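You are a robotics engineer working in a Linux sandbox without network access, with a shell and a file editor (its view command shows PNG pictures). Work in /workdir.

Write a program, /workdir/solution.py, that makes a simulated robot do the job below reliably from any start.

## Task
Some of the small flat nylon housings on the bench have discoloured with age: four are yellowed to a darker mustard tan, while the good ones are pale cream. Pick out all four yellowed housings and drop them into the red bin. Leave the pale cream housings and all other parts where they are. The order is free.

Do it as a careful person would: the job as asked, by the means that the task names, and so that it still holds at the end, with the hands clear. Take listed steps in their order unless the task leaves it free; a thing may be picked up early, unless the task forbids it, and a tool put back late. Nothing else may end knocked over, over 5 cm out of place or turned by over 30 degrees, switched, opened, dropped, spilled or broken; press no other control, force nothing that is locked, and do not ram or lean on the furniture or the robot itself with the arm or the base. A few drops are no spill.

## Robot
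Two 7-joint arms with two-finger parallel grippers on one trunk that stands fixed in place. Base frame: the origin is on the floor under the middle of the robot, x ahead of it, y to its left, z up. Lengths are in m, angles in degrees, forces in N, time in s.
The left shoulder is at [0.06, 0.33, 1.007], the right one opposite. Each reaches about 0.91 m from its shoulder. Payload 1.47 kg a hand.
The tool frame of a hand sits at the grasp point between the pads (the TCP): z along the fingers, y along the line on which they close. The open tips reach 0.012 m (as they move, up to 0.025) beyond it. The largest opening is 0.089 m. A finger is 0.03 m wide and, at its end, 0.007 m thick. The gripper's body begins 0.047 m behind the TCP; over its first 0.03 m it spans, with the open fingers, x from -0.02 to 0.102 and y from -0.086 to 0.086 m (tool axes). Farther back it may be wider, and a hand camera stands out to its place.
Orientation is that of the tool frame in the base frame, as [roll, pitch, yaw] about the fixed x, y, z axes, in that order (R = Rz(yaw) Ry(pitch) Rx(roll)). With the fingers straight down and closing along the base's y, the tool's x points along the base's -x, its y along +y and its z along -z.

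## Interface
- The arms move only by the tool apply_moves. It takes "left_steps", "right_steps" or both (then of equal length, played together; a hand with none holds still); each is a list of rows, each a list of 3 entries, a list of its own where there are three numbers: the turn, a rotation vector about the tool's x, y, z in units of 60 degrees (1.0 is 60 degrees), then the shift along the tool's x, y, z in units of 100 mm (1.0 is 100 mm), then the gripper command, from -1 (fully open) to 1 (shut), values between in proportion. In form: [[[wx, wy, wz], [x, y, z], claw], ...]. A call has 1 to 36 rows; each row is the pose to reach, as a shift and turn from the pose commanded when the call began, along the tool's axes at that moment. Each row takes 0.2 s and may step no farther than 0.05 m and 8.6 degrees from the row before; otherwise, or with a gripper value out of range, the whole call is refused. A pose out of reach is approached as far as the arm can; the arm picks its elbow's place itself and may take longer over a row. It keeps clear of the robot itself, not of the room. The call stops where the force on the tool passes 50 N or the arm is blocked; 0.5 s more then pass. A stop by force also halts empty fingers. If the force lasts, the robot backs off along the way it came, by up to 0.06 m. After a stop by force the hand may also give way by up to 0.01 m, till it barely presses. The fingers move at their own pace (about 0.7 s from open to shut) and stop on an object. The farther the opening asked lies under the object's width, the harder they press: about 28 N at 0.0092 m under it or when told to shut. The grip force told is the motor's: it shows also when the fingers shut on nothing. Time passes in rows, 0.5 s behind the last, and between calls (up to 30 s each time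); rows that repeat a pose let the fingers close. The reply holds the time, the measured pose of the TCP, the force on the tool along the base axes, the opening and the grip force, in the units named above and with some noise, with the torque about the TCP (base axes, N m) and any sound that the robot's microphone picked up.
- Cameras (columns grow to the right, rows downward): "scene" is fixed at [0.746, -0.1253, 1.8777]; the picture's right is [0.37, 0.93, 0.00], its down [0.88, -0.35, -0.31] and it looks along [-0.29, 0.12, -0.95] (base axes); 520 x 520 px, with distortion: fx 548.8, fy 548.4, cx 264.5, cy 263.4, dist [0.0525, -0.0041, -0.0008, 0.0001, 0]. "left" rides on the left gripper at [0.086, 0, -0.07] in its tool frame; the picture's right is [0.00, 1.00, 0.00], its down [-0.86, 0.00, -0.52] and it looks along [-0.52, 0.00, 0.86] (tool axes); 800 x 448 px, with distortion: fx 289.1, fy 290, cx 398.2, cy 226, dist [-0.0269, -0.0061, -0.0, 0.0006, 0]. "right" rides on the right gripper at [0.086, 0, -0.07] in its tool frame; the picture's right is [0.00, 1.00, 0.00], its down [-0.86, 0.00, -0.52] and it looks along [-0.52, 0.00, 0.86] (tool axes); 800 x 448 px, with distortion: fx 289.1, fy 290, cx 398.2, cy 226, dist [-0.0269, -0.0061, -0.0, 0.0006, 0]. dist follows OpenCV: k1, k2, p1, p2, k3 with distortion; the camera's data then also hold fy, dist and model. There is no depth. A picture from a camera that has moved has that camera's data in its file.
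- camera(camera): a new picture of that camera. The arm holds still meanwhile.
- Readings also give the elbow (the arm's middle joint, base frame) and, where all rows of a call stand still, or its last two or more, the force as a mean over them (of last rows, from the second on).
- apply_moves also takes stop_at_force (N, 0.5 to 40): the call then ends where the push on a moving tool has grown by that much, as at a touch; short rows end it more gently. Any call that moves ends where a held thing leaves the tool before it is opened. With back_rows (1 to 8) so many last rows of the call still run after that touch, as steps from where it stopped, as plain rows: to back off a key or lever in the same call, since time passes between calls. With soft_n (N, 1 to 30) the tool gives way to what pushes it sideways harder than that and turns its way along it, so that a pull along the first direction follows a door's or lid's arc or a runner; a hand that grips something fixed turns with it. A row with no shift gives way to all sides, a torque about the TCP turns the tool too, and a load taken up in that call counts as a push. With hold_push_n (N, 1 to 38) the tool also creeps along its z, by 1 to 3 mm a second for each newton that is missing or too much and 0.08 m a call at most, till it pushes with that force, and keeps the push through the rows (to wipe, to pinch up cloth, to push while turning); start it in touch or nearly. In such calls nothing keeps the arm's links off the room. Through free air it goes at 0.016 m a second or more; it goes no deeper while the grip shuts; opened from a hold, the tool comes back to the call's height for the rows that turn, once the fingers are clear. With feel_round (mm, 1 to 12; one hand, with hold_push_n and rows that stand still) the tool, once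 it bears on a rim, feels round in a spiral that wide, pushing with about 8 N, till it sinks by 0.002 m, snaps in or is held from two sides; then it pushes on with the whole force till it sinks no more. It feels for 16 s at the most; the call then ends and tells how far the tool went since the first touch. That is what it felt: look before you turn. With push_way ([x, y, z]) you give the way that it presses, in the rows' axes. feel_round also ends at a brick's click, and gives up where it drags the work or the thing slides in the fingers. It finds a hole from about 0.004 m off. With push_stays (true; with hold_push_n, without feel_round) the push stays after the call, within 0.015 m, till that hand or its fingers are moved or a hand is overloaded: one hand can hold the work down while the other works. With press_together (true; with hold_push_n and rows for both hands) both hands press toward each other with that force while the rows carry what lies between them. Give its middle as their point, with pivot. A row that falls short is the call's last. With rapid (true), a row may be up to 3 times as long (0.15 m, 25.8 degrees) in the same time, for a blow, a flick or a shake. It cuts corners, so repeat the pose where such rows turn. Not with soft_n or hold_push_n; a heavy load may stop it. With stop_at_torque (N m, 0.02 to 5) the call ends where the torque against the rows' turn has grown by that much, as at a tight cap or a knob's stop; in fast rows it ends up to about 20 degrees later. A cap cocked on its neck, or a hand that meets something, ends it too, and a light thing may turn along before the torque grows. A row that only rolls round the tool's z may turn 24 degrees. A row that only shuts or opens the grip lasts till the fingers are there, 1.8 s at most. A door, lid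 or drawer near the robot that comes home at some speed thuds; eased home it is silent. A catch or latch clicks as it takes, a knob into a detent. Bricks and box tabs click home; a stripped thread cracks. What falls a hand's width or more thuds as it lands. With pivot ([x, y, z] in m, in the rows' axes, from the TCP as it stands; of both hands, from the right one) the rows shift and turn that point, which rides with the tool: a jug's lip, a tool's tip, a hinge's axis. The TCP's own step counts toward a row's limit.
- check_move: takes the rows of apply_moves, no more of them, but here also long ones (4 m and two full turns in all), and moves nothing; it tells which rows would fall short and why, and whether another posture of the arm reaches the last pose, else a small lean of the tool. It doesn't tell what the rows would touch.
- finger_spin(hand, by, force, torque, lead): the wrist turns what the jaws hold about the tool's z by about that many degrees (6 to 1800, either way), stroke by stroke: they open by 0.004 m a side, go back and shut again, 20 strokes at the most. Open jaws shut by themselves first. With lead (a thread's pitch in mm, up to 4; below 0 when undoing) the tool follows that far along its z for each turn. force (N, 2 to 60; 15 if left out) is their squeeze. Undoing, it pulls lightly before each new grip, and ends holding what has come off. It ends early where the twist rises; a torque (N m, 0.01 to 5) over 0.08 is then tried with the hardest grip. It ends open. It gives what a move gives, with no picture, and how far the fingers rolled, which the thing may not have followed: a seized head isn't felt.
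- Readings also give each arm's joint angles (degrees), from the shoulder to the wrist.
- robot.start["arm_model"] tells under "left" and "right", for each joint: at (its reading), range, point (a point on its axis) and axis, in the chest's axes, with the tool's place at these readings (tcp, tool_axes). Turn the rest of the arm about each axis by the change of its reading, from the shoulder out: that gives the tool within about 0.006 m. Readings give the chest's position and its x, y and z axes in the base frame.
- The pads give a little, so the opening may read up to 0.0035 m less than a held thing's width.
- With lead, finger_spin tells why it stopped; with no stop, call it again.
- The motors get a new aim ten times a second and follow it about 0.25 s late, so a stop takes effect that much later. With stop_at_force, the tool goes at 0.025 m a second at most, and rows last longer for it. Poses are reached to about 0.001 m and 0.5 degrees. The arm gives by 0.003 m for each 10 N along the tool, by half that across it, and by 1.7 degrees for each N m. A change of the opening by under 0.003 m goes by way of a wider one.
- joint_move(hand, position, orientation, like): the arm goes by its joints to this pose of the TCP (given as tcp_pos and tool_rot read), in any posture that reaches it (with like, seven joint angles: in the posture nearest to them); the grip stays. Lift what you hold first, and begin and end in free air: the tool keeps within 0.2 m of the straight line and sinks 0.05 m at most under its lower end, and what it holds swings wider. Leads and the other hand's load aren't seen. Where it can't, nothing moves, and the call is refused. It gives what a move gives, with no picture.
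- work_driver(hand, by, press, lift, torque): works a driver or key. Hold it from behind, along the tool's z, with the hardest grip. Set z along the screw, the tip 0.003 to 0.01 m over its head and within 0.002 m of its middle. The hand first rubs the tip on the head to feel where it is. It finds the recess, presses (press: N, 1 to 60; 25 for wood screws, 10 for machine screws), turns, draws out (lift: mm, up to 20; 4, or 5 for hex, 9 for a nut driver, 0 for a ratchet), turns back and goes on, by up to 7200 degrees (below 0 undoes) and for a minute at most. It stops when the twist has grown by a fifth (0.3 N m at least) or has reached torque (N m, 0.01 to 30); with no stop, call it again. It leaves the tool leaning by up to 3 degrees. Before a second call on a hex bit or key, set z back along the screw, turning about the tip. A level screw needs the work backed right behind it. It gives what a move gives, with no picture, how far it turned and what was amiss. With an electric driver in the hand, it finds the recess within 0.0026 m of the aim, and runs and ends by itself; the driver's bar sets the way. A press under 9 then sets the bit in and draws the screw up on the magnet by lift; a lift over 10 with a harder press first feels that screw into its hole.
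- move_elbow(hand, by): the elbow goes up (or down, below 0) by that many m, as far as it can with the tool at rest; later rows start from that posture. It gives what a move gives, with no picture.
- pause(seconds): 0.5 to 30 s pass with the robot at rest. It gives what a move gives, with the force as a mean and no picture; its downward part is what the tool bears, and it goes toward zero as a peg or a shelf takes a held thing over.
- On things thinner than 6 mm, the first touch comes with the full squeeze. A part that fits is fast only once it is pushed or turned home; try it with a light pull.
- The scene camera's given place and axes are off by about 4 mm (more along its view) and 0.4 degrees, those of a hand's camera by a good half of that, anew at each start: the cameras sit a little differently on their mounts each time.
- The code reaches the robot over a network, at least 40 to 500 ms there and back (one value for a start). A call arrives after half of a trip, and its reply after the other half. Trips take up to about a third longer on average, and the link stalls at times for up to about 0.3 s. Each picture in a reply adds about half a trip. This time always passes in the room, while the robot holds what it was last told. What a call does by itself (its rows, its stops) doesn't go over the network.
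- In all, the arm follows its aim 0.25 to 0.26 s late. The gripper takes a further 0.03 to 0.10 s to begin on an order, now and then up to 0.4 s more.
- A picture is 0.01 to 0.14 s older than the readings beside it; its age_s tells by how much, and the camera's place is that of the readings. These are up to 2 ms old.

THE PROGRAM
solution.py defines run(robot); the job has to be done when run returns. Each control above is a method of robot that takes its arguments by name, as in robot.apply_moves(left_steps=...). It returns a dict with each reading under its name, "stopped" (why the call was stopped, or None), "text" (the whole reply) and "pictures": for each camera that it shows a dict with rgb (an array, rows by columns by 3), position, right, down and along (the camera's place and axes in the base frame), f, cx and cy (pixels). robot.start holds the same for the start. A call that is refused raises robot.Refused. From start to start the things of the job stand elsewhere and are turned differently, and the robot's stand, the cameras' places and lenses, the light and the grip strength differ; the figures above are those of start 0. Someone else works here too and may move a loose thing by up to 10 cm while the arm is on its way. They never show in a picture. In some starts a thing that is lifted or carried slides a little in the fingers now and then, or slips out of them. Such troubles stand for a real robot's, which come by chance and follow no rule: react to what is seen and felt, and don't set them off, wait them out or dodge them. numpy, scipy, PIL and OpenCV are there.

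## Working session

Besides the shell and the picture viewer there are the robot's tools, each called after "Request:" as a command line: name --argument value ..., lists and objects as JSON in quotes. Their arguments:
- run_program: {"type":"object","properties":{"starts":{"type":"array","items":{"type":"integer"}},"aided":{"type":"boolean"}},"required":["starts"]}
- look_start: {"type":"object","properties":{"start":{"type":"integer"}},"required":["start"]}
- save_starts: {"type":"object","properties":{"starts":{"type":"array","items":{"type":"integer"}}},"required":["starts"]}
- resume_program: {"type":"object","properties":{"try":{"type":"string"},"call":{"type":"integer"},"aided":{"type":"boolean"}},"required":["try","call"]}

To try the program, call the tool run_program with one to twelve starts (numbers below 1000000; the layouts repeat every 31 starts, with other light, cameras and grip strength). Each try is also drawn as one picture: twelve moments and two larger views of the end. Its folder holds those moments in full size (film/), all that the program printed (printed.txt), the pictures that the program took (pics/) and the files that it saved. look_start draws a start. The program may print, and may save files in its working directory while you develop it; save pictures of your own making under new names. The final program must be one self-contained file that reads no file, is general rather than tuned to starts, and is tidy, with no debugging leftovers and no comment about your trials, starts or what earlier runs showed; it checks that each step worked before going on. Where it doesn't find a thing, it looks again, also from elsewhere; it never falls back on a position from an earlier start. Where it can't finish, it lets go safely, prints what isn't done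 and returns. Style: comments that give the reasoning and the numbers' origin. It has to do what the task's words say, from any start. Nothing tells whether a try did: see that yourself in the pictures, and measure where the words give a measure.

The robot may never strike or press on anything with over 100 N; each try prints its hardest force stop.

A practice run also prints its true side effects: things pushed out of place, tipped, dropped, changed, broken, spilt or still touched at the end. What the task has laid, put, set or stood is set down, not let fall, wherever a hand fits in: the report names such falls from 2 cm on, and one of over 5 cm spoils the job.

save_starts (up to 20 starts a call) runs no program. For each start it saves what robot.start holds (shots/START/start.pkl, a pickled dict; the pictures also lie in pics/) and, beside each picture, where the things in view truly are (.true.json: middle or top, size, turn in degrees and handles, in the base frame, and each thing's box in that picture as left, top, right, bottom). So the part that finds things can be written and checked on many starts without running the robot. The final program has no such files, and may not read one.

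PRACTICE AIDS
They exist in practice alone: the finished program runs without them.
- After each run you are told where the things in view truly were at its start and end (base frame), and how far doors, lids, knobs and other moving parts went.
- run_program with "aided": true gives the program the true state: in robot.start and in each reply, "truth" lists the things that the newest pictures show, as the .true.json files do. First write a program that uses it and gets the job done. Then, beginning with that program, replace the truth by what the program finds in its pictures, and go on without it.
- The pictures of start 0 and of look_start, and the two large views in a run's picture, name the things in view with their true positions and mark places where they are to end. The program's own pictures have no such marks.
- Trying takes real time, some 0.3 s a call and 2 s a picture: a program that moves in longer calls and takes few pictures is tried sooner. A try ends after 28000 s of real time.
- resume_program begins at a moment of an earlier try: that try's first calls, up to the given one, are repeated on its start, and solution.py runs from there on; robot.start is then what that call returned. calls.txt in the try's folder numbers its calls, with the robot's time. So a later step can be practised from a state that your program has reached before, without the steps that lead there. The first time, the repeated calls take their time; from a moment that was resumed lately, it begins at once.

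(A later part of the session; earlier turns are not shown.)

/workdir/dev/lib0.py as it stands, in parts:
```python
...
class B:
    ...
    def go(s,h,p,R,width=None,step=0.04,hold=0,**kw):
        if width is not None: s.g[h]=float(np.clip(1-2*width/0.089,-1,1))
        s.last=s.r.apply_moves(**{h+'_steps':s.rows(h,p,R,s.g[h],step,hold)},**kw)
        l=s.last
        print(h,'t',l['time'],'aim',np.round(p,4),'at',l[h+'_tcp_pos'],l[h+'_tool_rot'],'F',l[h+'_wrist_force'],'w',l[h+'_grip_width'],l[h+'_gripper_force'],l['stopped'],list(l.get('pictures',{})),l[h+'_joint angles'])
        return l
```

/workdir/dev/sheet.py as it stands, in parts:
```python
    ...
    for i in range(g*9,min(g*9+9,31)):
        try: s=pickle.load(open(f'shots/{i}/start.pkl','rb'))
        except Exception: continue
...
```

Request:
run_program --starts '[0]' --aided true

```text
start 0: the program ran to its end; ended at 29 s after 28 calls; force stops 0; side effects: nylon is still touched; picture: runs/004_start0/film.png
truly, at the start (base frame, m): yellowed nylon housing middle [0.504, -0.115, 0.864], turned -95.0 degrees; red scrap bin middle [0.605, -0.264, 0.9], turned -90.0 degrees; yellowed nylon housing middle [0.409, -0.092, 0.864], turned -78.0 degrees; yellowed nylon housing middle [0.508, 0.255, 0.864], turned 103.0 degrees; yellowed nylon housing middle [0.47, -0.046, 0.864], turned 138.0 degrees; pale nylon housing middle [0.484, 0.04, 0.864], turned -90.0 degrees; pale nylon housing middle [0.584, 0.15, 0.864], turned -90.0 degrees; nail brush middle [0.49, -0.43, 0.877], turned -10.0 degrees; pale nylon housing middle [0.583, -0.06, 0.864], turned -90.0 degrees
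truly, at the end (base frame, m): yellowed nylon housing middle [0.504, -0.115, 0.864], turned -95.0 degrees; red scrap bin middle [0.605, -0.264, 0.9], turned -90.0 degrees; yellowed nylon housing middle [0.409, -0.092, 0.864], turned -78.0 degrees; yellowed nylon housing middle [0.5, 0.05, 0.979], turned 180.0 degrees; yellowed nylon housing middle [0.47, -0.046, 0.864], turned 138.0 degrees; pale nylon housing middle [0.484, 0.04, 0.864], turned -90.0 degrees; pale nylon housing middle [0.584, 0.15, 0.864], turned -90.0 degrees; pale nylon housing middle [0.583, -0.06, 0.864], turned -90.0 degrees; tubular connector middle [0.757, 0.028, 0.865], turned -24.0 degrees; screw bag middle [0.761, 0.077, 0.867]; tubular connector middle [0.755, -0.027, 0.865], turned -160.0 degrees; tubular connector middle [0.771, 0.023, 0.873], turned -82.0 degrees; tubular connector middle [0.783, 0.021, 0.865], turned -100.0 degrees; red terminal block with two rail hooks middle [0.778, 0.126, 0.865], turned -90.0 degrees; tubular connector middle [0.783, -0.018, 0.865], turned -134.0 degrees; tubular connector middle [0.795, 0.026, 0.865], turned -109.0 degrees
179.8, 0.1, -167.2] F [-0.3, -0.6, 0.4] w 0.0888 0.1 None [] [23.3, -3.5, -13.4, 118.7, -1.1, 64.7, -156.9]
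left t 4.2 aim [0.508 0.255 0.92 ] at [0.5072, 0.2551, 0.9201] [-179.8, -0.2, -166.7] F [0.7, 0.3, 0.2] w 0.0888 0.1 None [] [22.8, 0.1, -13.5, 124.9, 0.4, 55.1, -157.6]
left t 5.4 aim [0.508 0.255 0.98 ] at [0.5079, 0.2544, 0.9798] [179.9, 0.3, -167.3] F [-0.4, -0.3, -0.3] w 0.0888 0.0 None [] [22.8, -3.7, -12.8, 118.9, -1.1, 64.5, -156.8]
left t 7.2 aim [0.584 0.15  0.98 ] at [0.5848, 0.1499, 0.9794] [-179.7, -0.3, -179.9] F [0.8, 0.6, 0.2] w 0.0888 0.0 None [] [25.5, 16.2, -7.7, 94.4, 2.7, 69.7, -162.8]
left t 8.9 aim [0.584 0.15  0.92 ] at [0.5845, 0.1506, 0.9205] [179.9, 0.1, -179.9] F [0.1, 0.9, -0.4] w 0.0888 0.2 None [] [25.1, 18.5, -7.0, 101.2, 2.5, 60.4, -162.7]
left t 10.1 aim [0.584 0.15  0.98 ] at [0.5829, 0.1503, 0.9795] [179.9, 0.1, -179.9] F [0.9, -0.2, -0.7] w 0.0888 0.1 None [] [24.7, 15.6, -6.5, 95.2, 1.8, 69.2, -162.2]
left t 12.3 aim [ 0.583 -0.06   0.98 ] at [0.5829, -0.0611, 0.9808] [179.9, 0.1, -179.9] F [-0.4, -0.7, 0.0] w 0.0888 0.1 None [] [38.2, 39.5, -2.3, 58.7, 1.4, 81.8, -143.8]
left t 13.8 aim [ 0.583 -0.06   0.92 ] at [0.5838, -0.06, 0.9206] [-179.8, -0.3, 179.6] F [-0.7, 0.0, 0.6] w 0.0888 0.1 None [] [37.4, 39.8, -1.4, 68.1, 1.3, 72.3, -144.5]
left t 15.1 aim [ 0.583 -0.06   0.98 ] at [0.5825, -0.0592, 0.9794] [179.9, 0.3, -179.9] F [-0.8, 1.0, -0.6] w 0.0888 0.1 None [] [39.2, 38.7, -4.2, 60.3, 2.4, 80.8, -144.3]
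left t 17.9 aim [0.508 0.255 0.98 ] at [0.5067, 0.2553, 0.9804] [-179.9, -0.1, -167.2] F [0.3, 0.1, -0.3] w 0.0545 0.1 None [] [22.9, -3.6, -13.1, 118.7, -0.8, 64.9, -157.0]
left t 19.5 aim [0.508 0.255 0.886] at [0.5075, 0.2547, 0.886] [180.0, 0.0, -166.7] F [-0.4, 0.0, 0.6] w 0.0545 0.1 None [] [22.3, 3.0, -12.8, 127.7, 1.0, 49.4, -157.9]
left t 21.2 aim [0.508 0.255 0.886] at [0.5083, 0.2542, 0.8862] [180.0, 0.0, -166.7] F [0.3, -0.5, 1.4] w 0.0359 27.6 None [] [22.3, 3.2, -12.8, 127.5, 1.0, 49.5, -157.9]
left t 22.8 aim [0.508 0.255 0.98 ] at [0.5086, 0.2556, 0.9793] [-179.9, 0.0, -167.2] F [-0.4, 0.2, -0.1] w 0.0359 27.5 None [] [21.9, -3.3, -12.2, 118.5, -0.7, 64.7, -157.3]
left t 24.9 aim [0.5  0.05 1.  ] at [0.5005, 0.0493, 0.9986] [-180.0, -0.4, 179.9] F [0.5, -0.2, 0.8] w 0.0359 28.1 None [] [32.3, 9.3, 0.1, 100.3, 0.2, 70.7, -147.8]
left t 28.4 aim [0.5  0.05 1.  ] at [0.5002, 0.0507, 1.0007] [-179.7, 0.1, -89.9] F [0.3, 0.5, 0.1] w 0.0359 28.3 None [] [41.4, 8.7, -9.6, 100.9, 1.3, 70.3, -58.4]
```

```bash
cd /workdir; cat > dev/v1.py <<'E'
import pickle,numpy as np,cv2
S=pickle.load(open('runs/004_start0/shots.pkl','rb'))
ims=[S[i][2]['rgb'][...,::-1] for i in (0,1,3,5,6,8,9,11)]
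cv2.imwrite('dev/a.png',np.vstack([np.hstack(ims[k*2:k*2+2]) for k in range(4)]))
E
python3 dev/v1.py
```

```text
(no output)
```

View /workdir/dev/a.png

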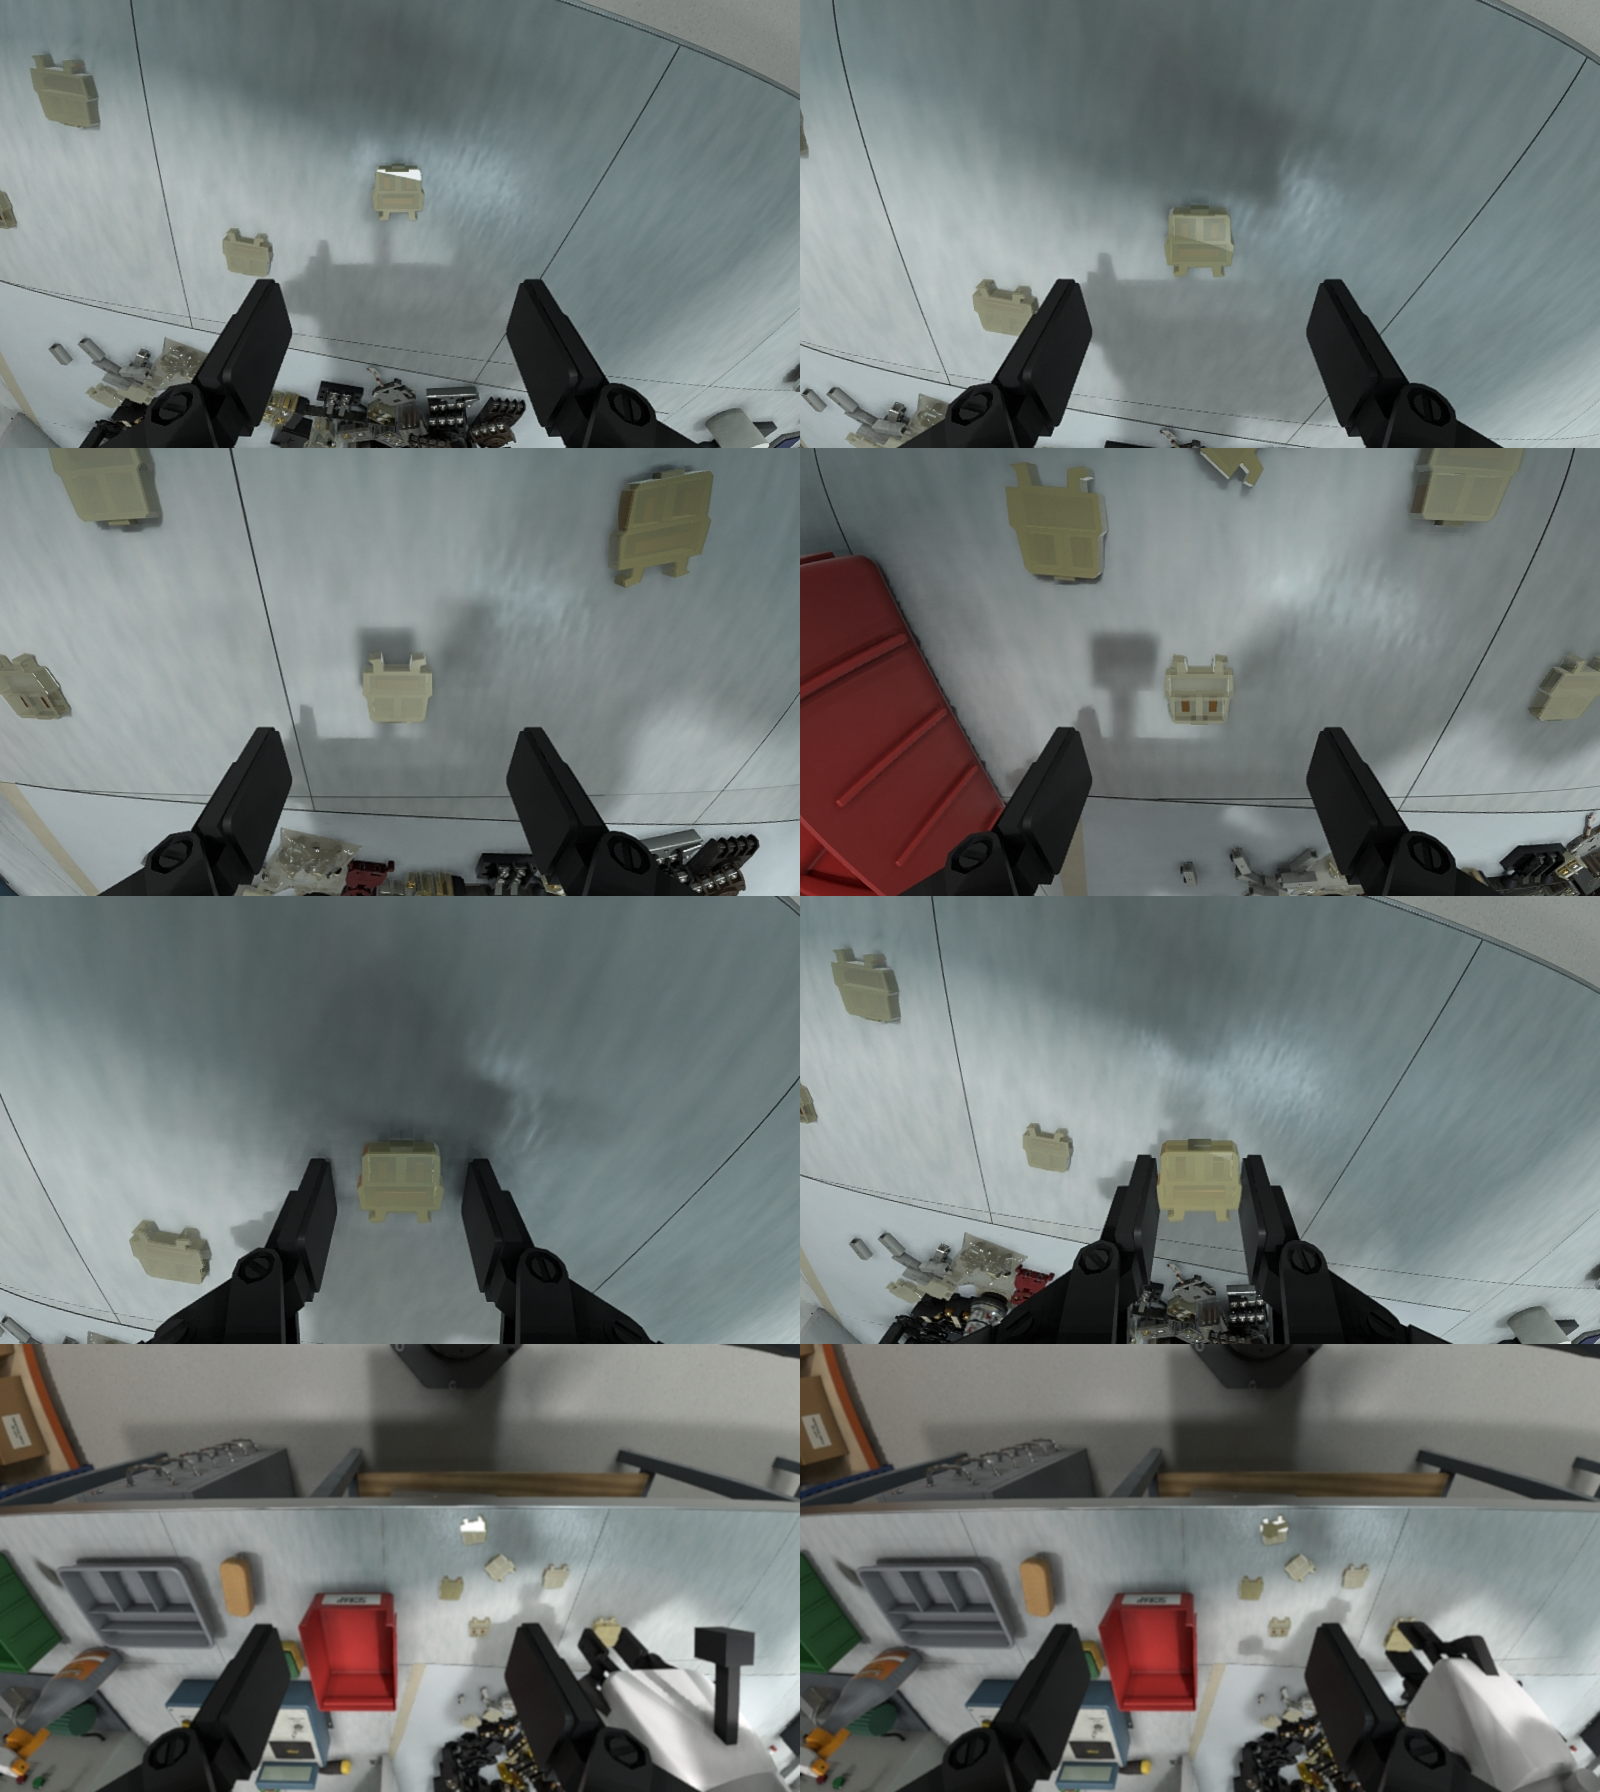

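```bash
cd /workdir; cat > dev/geo.py <<'E'
import numpy as np, cv2, pickle, json
def project(p,P):
    d=np.asarray(P,float)-p['position']
    z=d@p['along']; z=np.where(z>1e-3,z,np.nan)
    x=d@p['right']/z; y=d@p['down']/z
    k1,k2,p1,p2,k3=p['dist']; r2=x*x+y*y
    r2=np.where(r2<3.2,r2,np.nan)
    k=1+r2*(k1+r2*(k2+r2*k3))
    return (p['cx']+p['f']*(x*k+2*p1*x*y+p2*(r2+2*x*x)), p['cy']+p['fy']*(y*k+p1*(r2+2*y*y)+2*p2*x*y))
def patch(p,c,yaw,z,half=0.04,res=0.0005):
    n=int(round(half/res)); t=np.arange(-n,n+1)*res
    a,b=np.meshgrid(t,t); cs,sn=np.cos(np.radians(yaw)),np.sin(np.radians(yaw))
    P=np.stack([c[0]+a*cs-b*sn,c[1]+a*sn+b*cs,np.full_like(a,z)],-1)
    u,v=project(p,P)
    return cv2.remap(p['rgb'],np.nan_to_num(u,nan=-9).astype('f4'),np.nan_to_num(v,nan=-9).astype('f4'),cv2.INTER_LINEAR)
def truth(i):
    th={}
    for c in ['scene','left','right']:
        for t in json.load(open(f'/workdir/shots/{i%31}/pics/000_{c}.true.json'))['things']: th[(t['name'],tuple(t['centre']))]=t
    th=list(th.values())
    Y=[(t['centre'][0],t['centre'][1],t['yaw'],1) for t in th if t['name'].startswith('yellowed')]
    p0=min((t['centre'] for t in th if t['name'].startswith('pale')),key=lambda c:c[0])
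    Pp=[(p0[0],p0[1],-90,0),(p0[0]+.0995,p0[1]-.1,-90,0),(p0[0]+.1,p0[1]+.11,-90,0)]
    b=[t for t in th if t['name'].startswith('red scrap')][0]
    return Y+Pp,b
E
cat > dev/v2.py <<'E'
import sys; sys.path.insert(0,'dev')
from geo import *
S=pickle.load(open('runs/004_start0/shots.pkl','rb'))
H,b=truth(0)
def f(i,x,y):
    h=min(H,key=lambda h:np.hypot(h[0]-x,h[1]-y))
    im=patch(S[i][2],h,h[2],0.868,0.03,0.00015)[...,::-1].copy()
    for k in range(-2,3):
        q=int(200+k*0.01/0.00015); im[q,::4]=(0,0,255); im[::4,q]=(0,0,255)
    return im
cv2.imwrite('dev/a.png',np.vstack([np.hstack([f(1,.508,.255),f(6,.508,.255),f(3,.508,.255)]),np.hstack([f(5,.504,-.115),f(4,.504,-.115),f(2,.484,.04)])]))
# overview of all housings in start pictures
rows=[]
for i in range(0,31,2):
    s=pickle.load(open(f'shots/{i}/start.pkl','rb')); H,b=truth(i)
    rows.append(np.hstack([patch(s['pictures'][c],h,h[2],0.866,0.032,0.001)[...,::-1] for c in ('scene','left','right') for h in H]))
cv2.imwrite('dev/b.png',np.vstack(rows))
E
python3 dev/v2.py
```

```text
(no output)
```

View /workdir/dev/a.png

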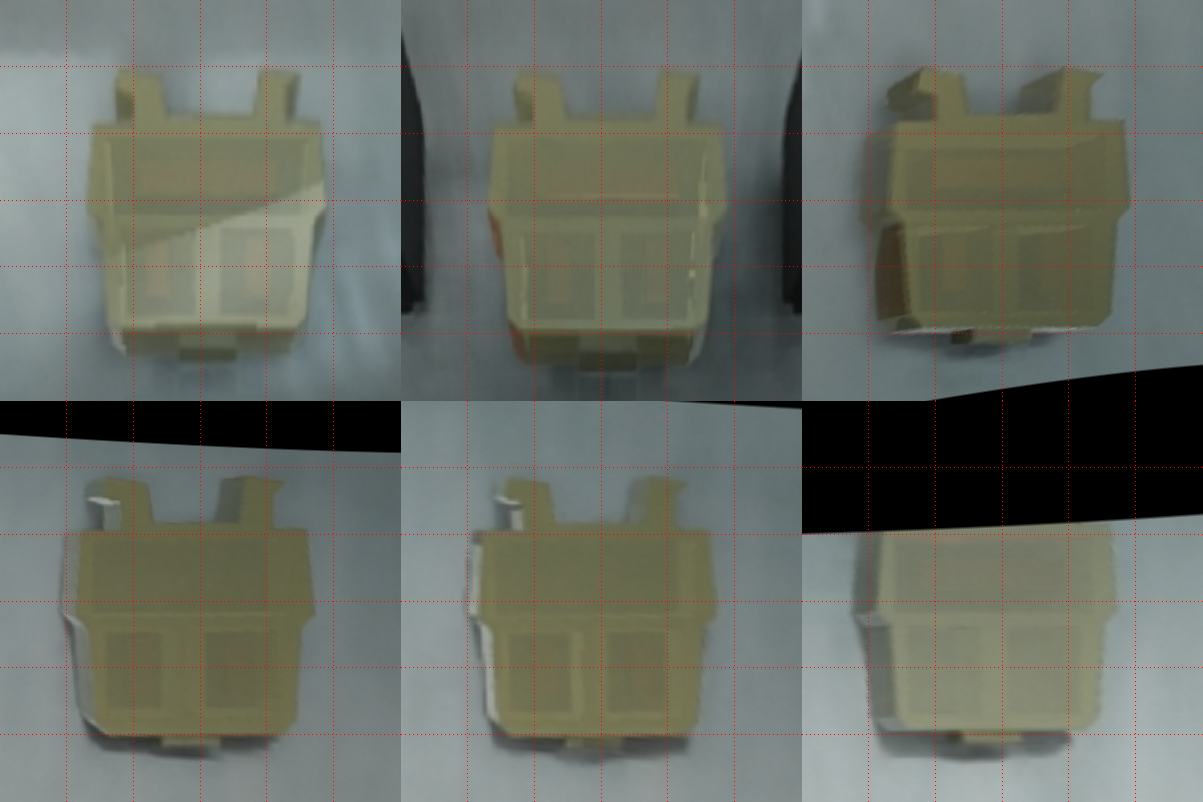

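View /workdir/dev/b.png

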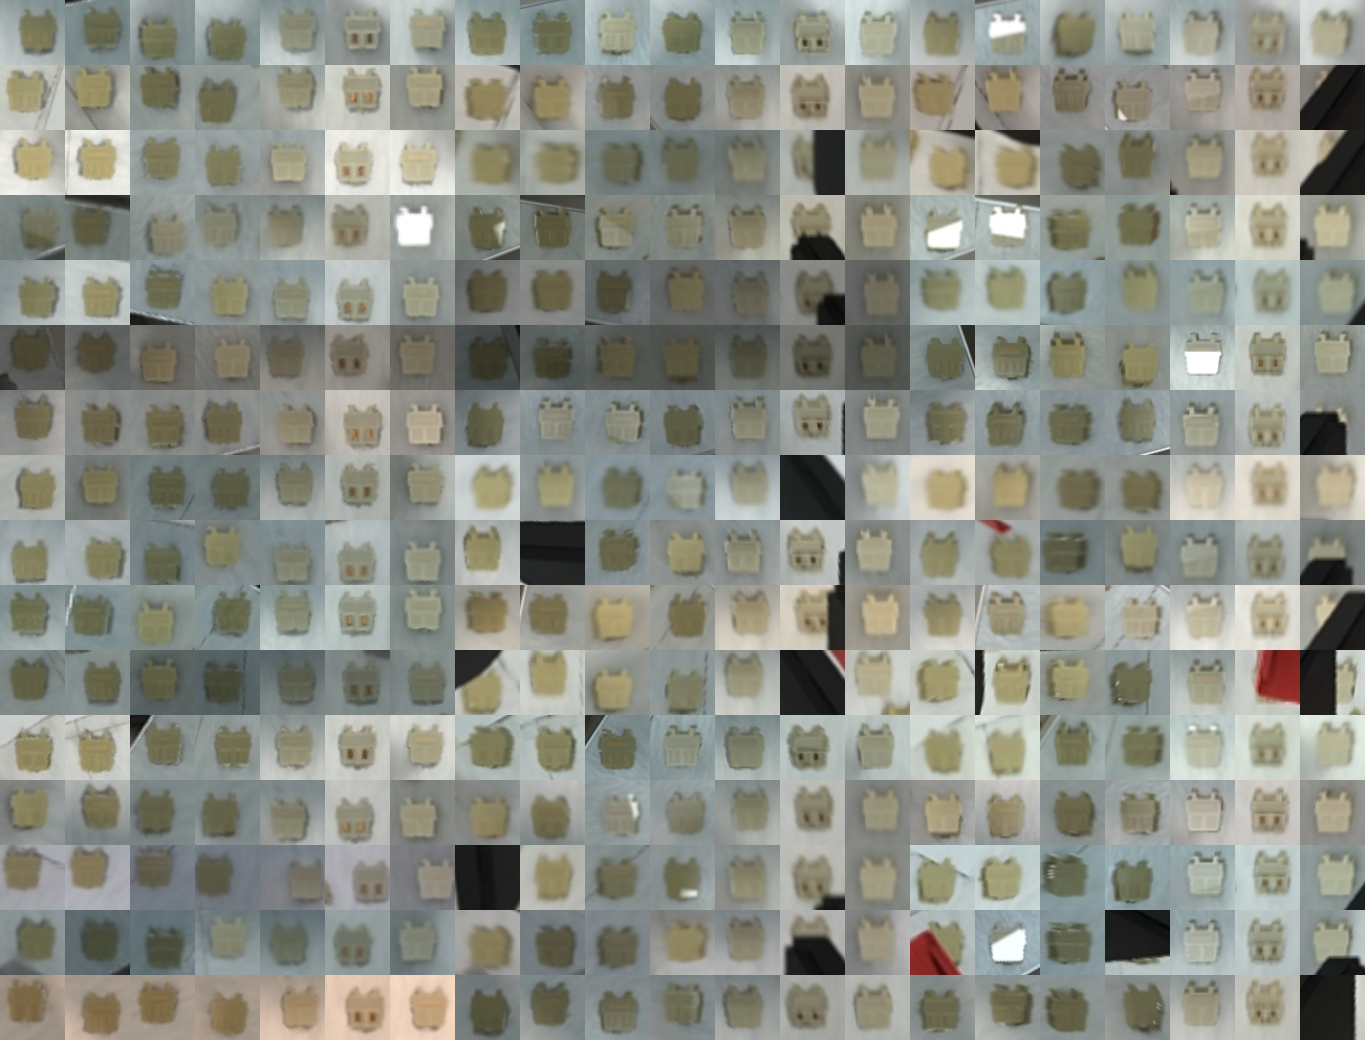

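```bash
cd /workdir; cat > dev/v3.py <<'E'
import sys; sys.path.insert(0,'dev')
from geo import *
import matplotlib; matplotlib.use('Agg'); import matplotlib.pyplot as plt
D=[]
for i in range(31):
    s=pickle.load(open(f'shots/{i}/start.pkl','rb')); H,b=truth(i)
    for ci,c in enumerate(('scene','left','right')):
        p=s['pictures'][c]
        for k,h in enumerate(H):
            im=patch(p,h,h[2],0.867,0.04,0.001).astype(float)
            yy,xx=np.mgrid[-40:41,-40:41]; r=np.hypot(xx,yy)
            a=im[(abs(xx)<9)&(abs(yy-3)<9)]; g=im[(r>30)&(r<38)]
            if np.percentile(a.sum(1),10)<120 or a.max()>250: continue
            a=np.log(np.median(a,0)); g=np.log(np.median(g,0)+1)
            d=a-g; v=p['position']-np.array([h[0],h[1],.867])
            D.append((i,ci,k,h[3],(d[0]+d[1])/2-d[2],d[2],d[0]-d[1],v[0]/v[2],v[1]/v[2]))
D=np.array(D); Y=D[:,3]==1
fig,ax=plt.subplots(2,2,figsize=(13,10))
ax[0,0].scatter(D[:,4],D[:,5],c=np.where(Y,'orange','b'),s=8); ax[0,0].set_xlabel('yellow');ax[0,0].set_ylabel('dlogB')
ax[0,1].scatter(np.hypot(D[:,7],D[:,8]),D[:,4],c=np.where(Y,'orange','b'),s=8); ax[0,1].set_xlabel('tan view')
ax[1,0].scatter(D[Y,7],D[Y,8],c=D[Y,4],s=14,cmap='jet')
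for i in range(31):
    for k in range(7):
        m=(D[:,0]==i)&(D[:,2]==k)
        if m.any(): ax[1,1].plot(i,D[m,4].max(),'.',c='orange' if k<4 else 'b')
plt.tight_layout(); plt.savefig('dev/a.png',dpi=85)
E
python3 dev/v3.py
```

```text
Traceback (most recent call last):
  File "/workdir/dev/v3.py", line 3, in <module>
    import matplotlib; matplotlib.use('Agg'); import matplotlib.pyplot as plt
    ^^^^^^^^^^^^^^^^^
ModuleNotFoundError: No module named 'matplotlib'
```

View /workdir/dev/a.png

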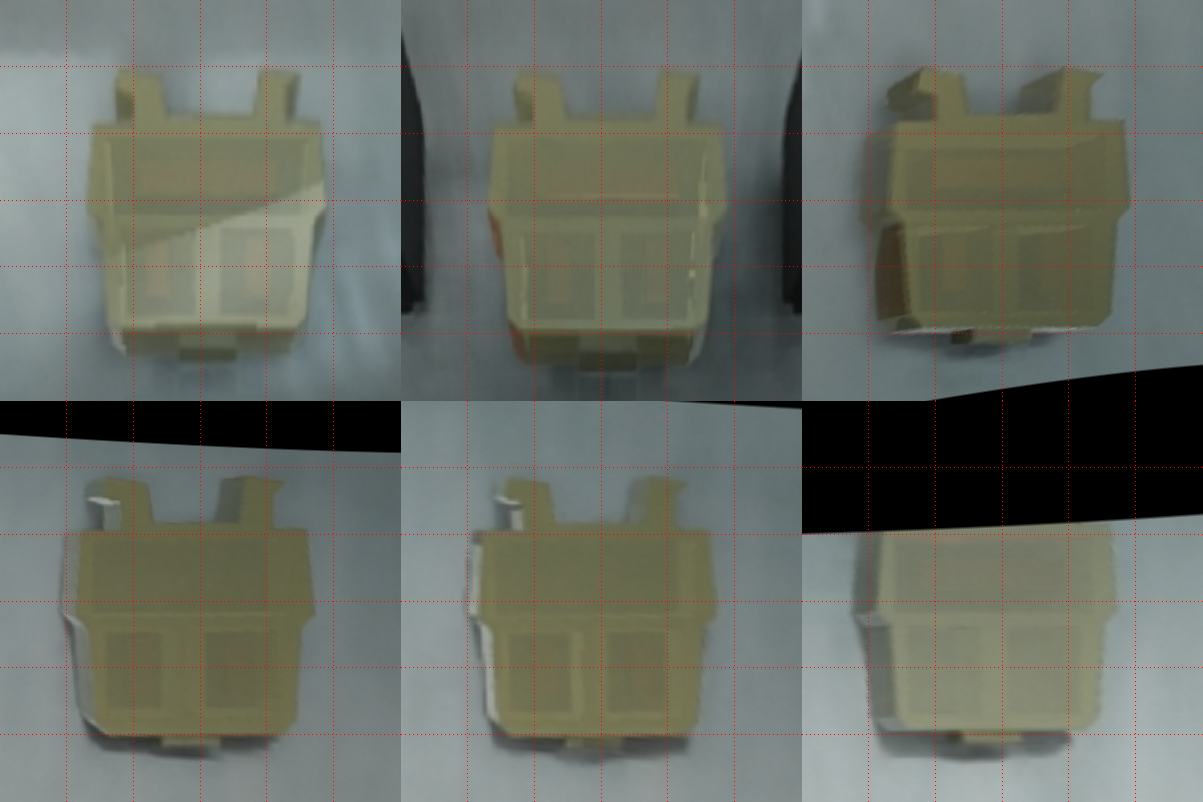

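```bash
cd /workdir; cat >> dev/geo.py <<'E'
def scatter(x,y,col,title='',W=560,Hh=420):
    im=np.full((Hh,W,3),255,np.uint8); x=np.asarray(x,float); y=np.asarray(y,float)
    x0,x1,y0,y1=x.min(),x.max()+1e-9,y.min(),y.max()+1e-9
    fx=lambda a:int(45+(a-x0)/(x1-x0)*(W-60)); fy=lambda a:int(Hh-25-(a-y0)/(y1-y0)*(Hh-50))
    for t in np.linspace(0,1,6):
        a=x0+t*(x1-x0); cv2.line(im,(fx(a),20),(fx(a),Hh-22),(225,)*3); cv2.putText(im,f'{a:.2f}',(fx(a)-18,Hh-6),0,.4,0)
        a=y0+t*(y1-y0); cv2.line(im,(45,fy(a)),(W-10,fy(a)),(225,)*3); cv2.putText(im,f'{a:.2f}',(2,fy(a)+4),0,.4,0)
    for a,b,c in zip(x,y,col): cv2.circle(im,(fx(a),fy(b)),2,tuple(int(q) for q in c),-1)
    cv2.putText(im,title,(60,14),0,.5,0); return im
def jet(v):
    v=np.asarray(v); return cv2.applyColorMap((255*(v-v.min())/np.ptp(v)).astype('u1')[:,None],cv2.COLORMAP_JET)[:,0]
def yb(Y): return [(0,140,255) if q else (255,0,0) for q in Y]
E
sed -i '/matplotlib/d; /^fig,ax/,$d' dev/v3.py; cat >> dev/v3.py <<'E'
M=np.array([(i,D[(D[:,0]==i)&(D[:,2]==k),4].max(),k<4) for i in range(31) for k in range(7) if ((D[:,0]==i)&(D[:,2]==k)).any()])
cv2.imwrite('dev/a.png',np.vstack([np.hstack([scatter(D[:,4],D[:,5],yb(Y),'yellow vs dlogB'),scatter(np.hypot(D[:,7],D[:,8]),D[:,4],yb(Y),'tan view vs yellow')]),np.hstack([scatter(D[Y,7],D[Y,8],jet(D[Y,4]),'view dir'),scatter(M[:,0],M[:,1],yb(M[:,2]),'max per housing')])]))
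E
python3 dev/v3.py
```

```text
(no output)
```

View /workdir/dev/a.png

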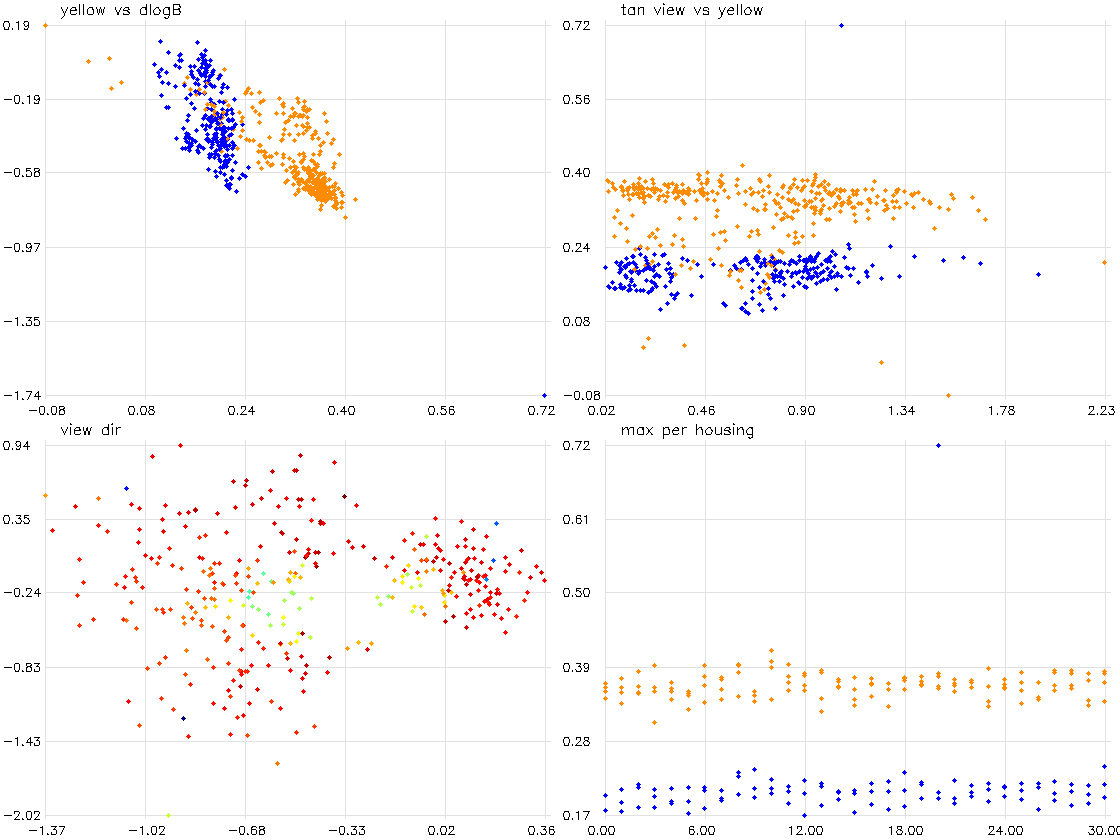

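```bash
cd /workdir; cat > dev/v4.py <<'E'
import sys; sys.path.insert(0,'dev')
from geo import *
def model(b):
    # bin frame: a across (0.13), l along (0.19), front (handle) at -l
    V=[(s*.065,l,z) for s in (-1,1) for l,z in ((.095,.08),(-.095,.08),(-.095,0),(.095,0))]
    c,s=np.cos(np.radians(b['yaw'])),np.sin(np.radians(b['yaw']))
    return np.array([(b['centre'][0]+a*c-l*s,b['centre'][1]+a*s+l*c,.86+z) for a,l,z in V])
ims=[]
for i,c in [(0,'right'),(0,'left'),(1,'right'),(12,'right'),(12,'scene'),(13,'right'),(22,'right'),(19,'right')]:
    s=pickle.load(open(f'shots/{i}/start.pkl','rb')); H,b=truth(i); p=s['pictures'][c]
    u,v=project(p,model(b)); K=5
    im=cv2.resize(p['rgb'][...,::-1],None,fx=K,fy=K,interpolation=cv2.INTER_CUBIC)
    q=(np.c_[u,v]*K+(K-1)/2).astype(int)
    for a,d in [(0,1),(1,2),(2,3),(3,0),(4,5),(5,6),(6,7),(7,4),(0,4),(1,5),(2,6),(3,7)]: cv2.line(im,tuple(map(int,q[a])),tuple(map(int,q[d])),(0,255,0),1)
    m=(q.min(0)+q.max(0))/2; r=int(np.ptp(q,axis=0).max()*.58)
    ims.append(cv2.resize(cv2.getRectSubPix(im,(2*r,2*r),tuple(m)),(390,390),interpolation=cv2.INTER_AREA))
    print(b['yaw'],np.array(b['handles'][0])-b['centre'])
hp=[]
for i in (1,12,20,22):
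    s=pickle.load(open(f'shots/{i}/start.pkl','rb')); H,b=truth(i)
    hp.append(cv2.resize(patch(s['pictures']['scene'],(H[4][0]+.30,H[4][1]-0.02),0,.866,.15,.001)[...,::-1],(390,390)))
cv2.imwrite('dev/a.png',np.vstack([np.hstack(ims[:4]),np.hstack(ims[4:]),np.hstack(hp)]))
E
python3 dev/v4.py
```

```text
-90.0 [-0.092 -0.001  0.   ]
-90.0 [-0.092 -0.001  0.   ]
170.0 [0.016 0.09  0.   ]
87.0 [ 0.092 -0.004  0.   ]
87.0 [ 0.092 -0.004  0.   ]
172.0 [0.014 0.091 0.   ]
100.0 [0.091 0.016 0.   ]
-78.0 [-0.09 -0.02  0.  ]
```

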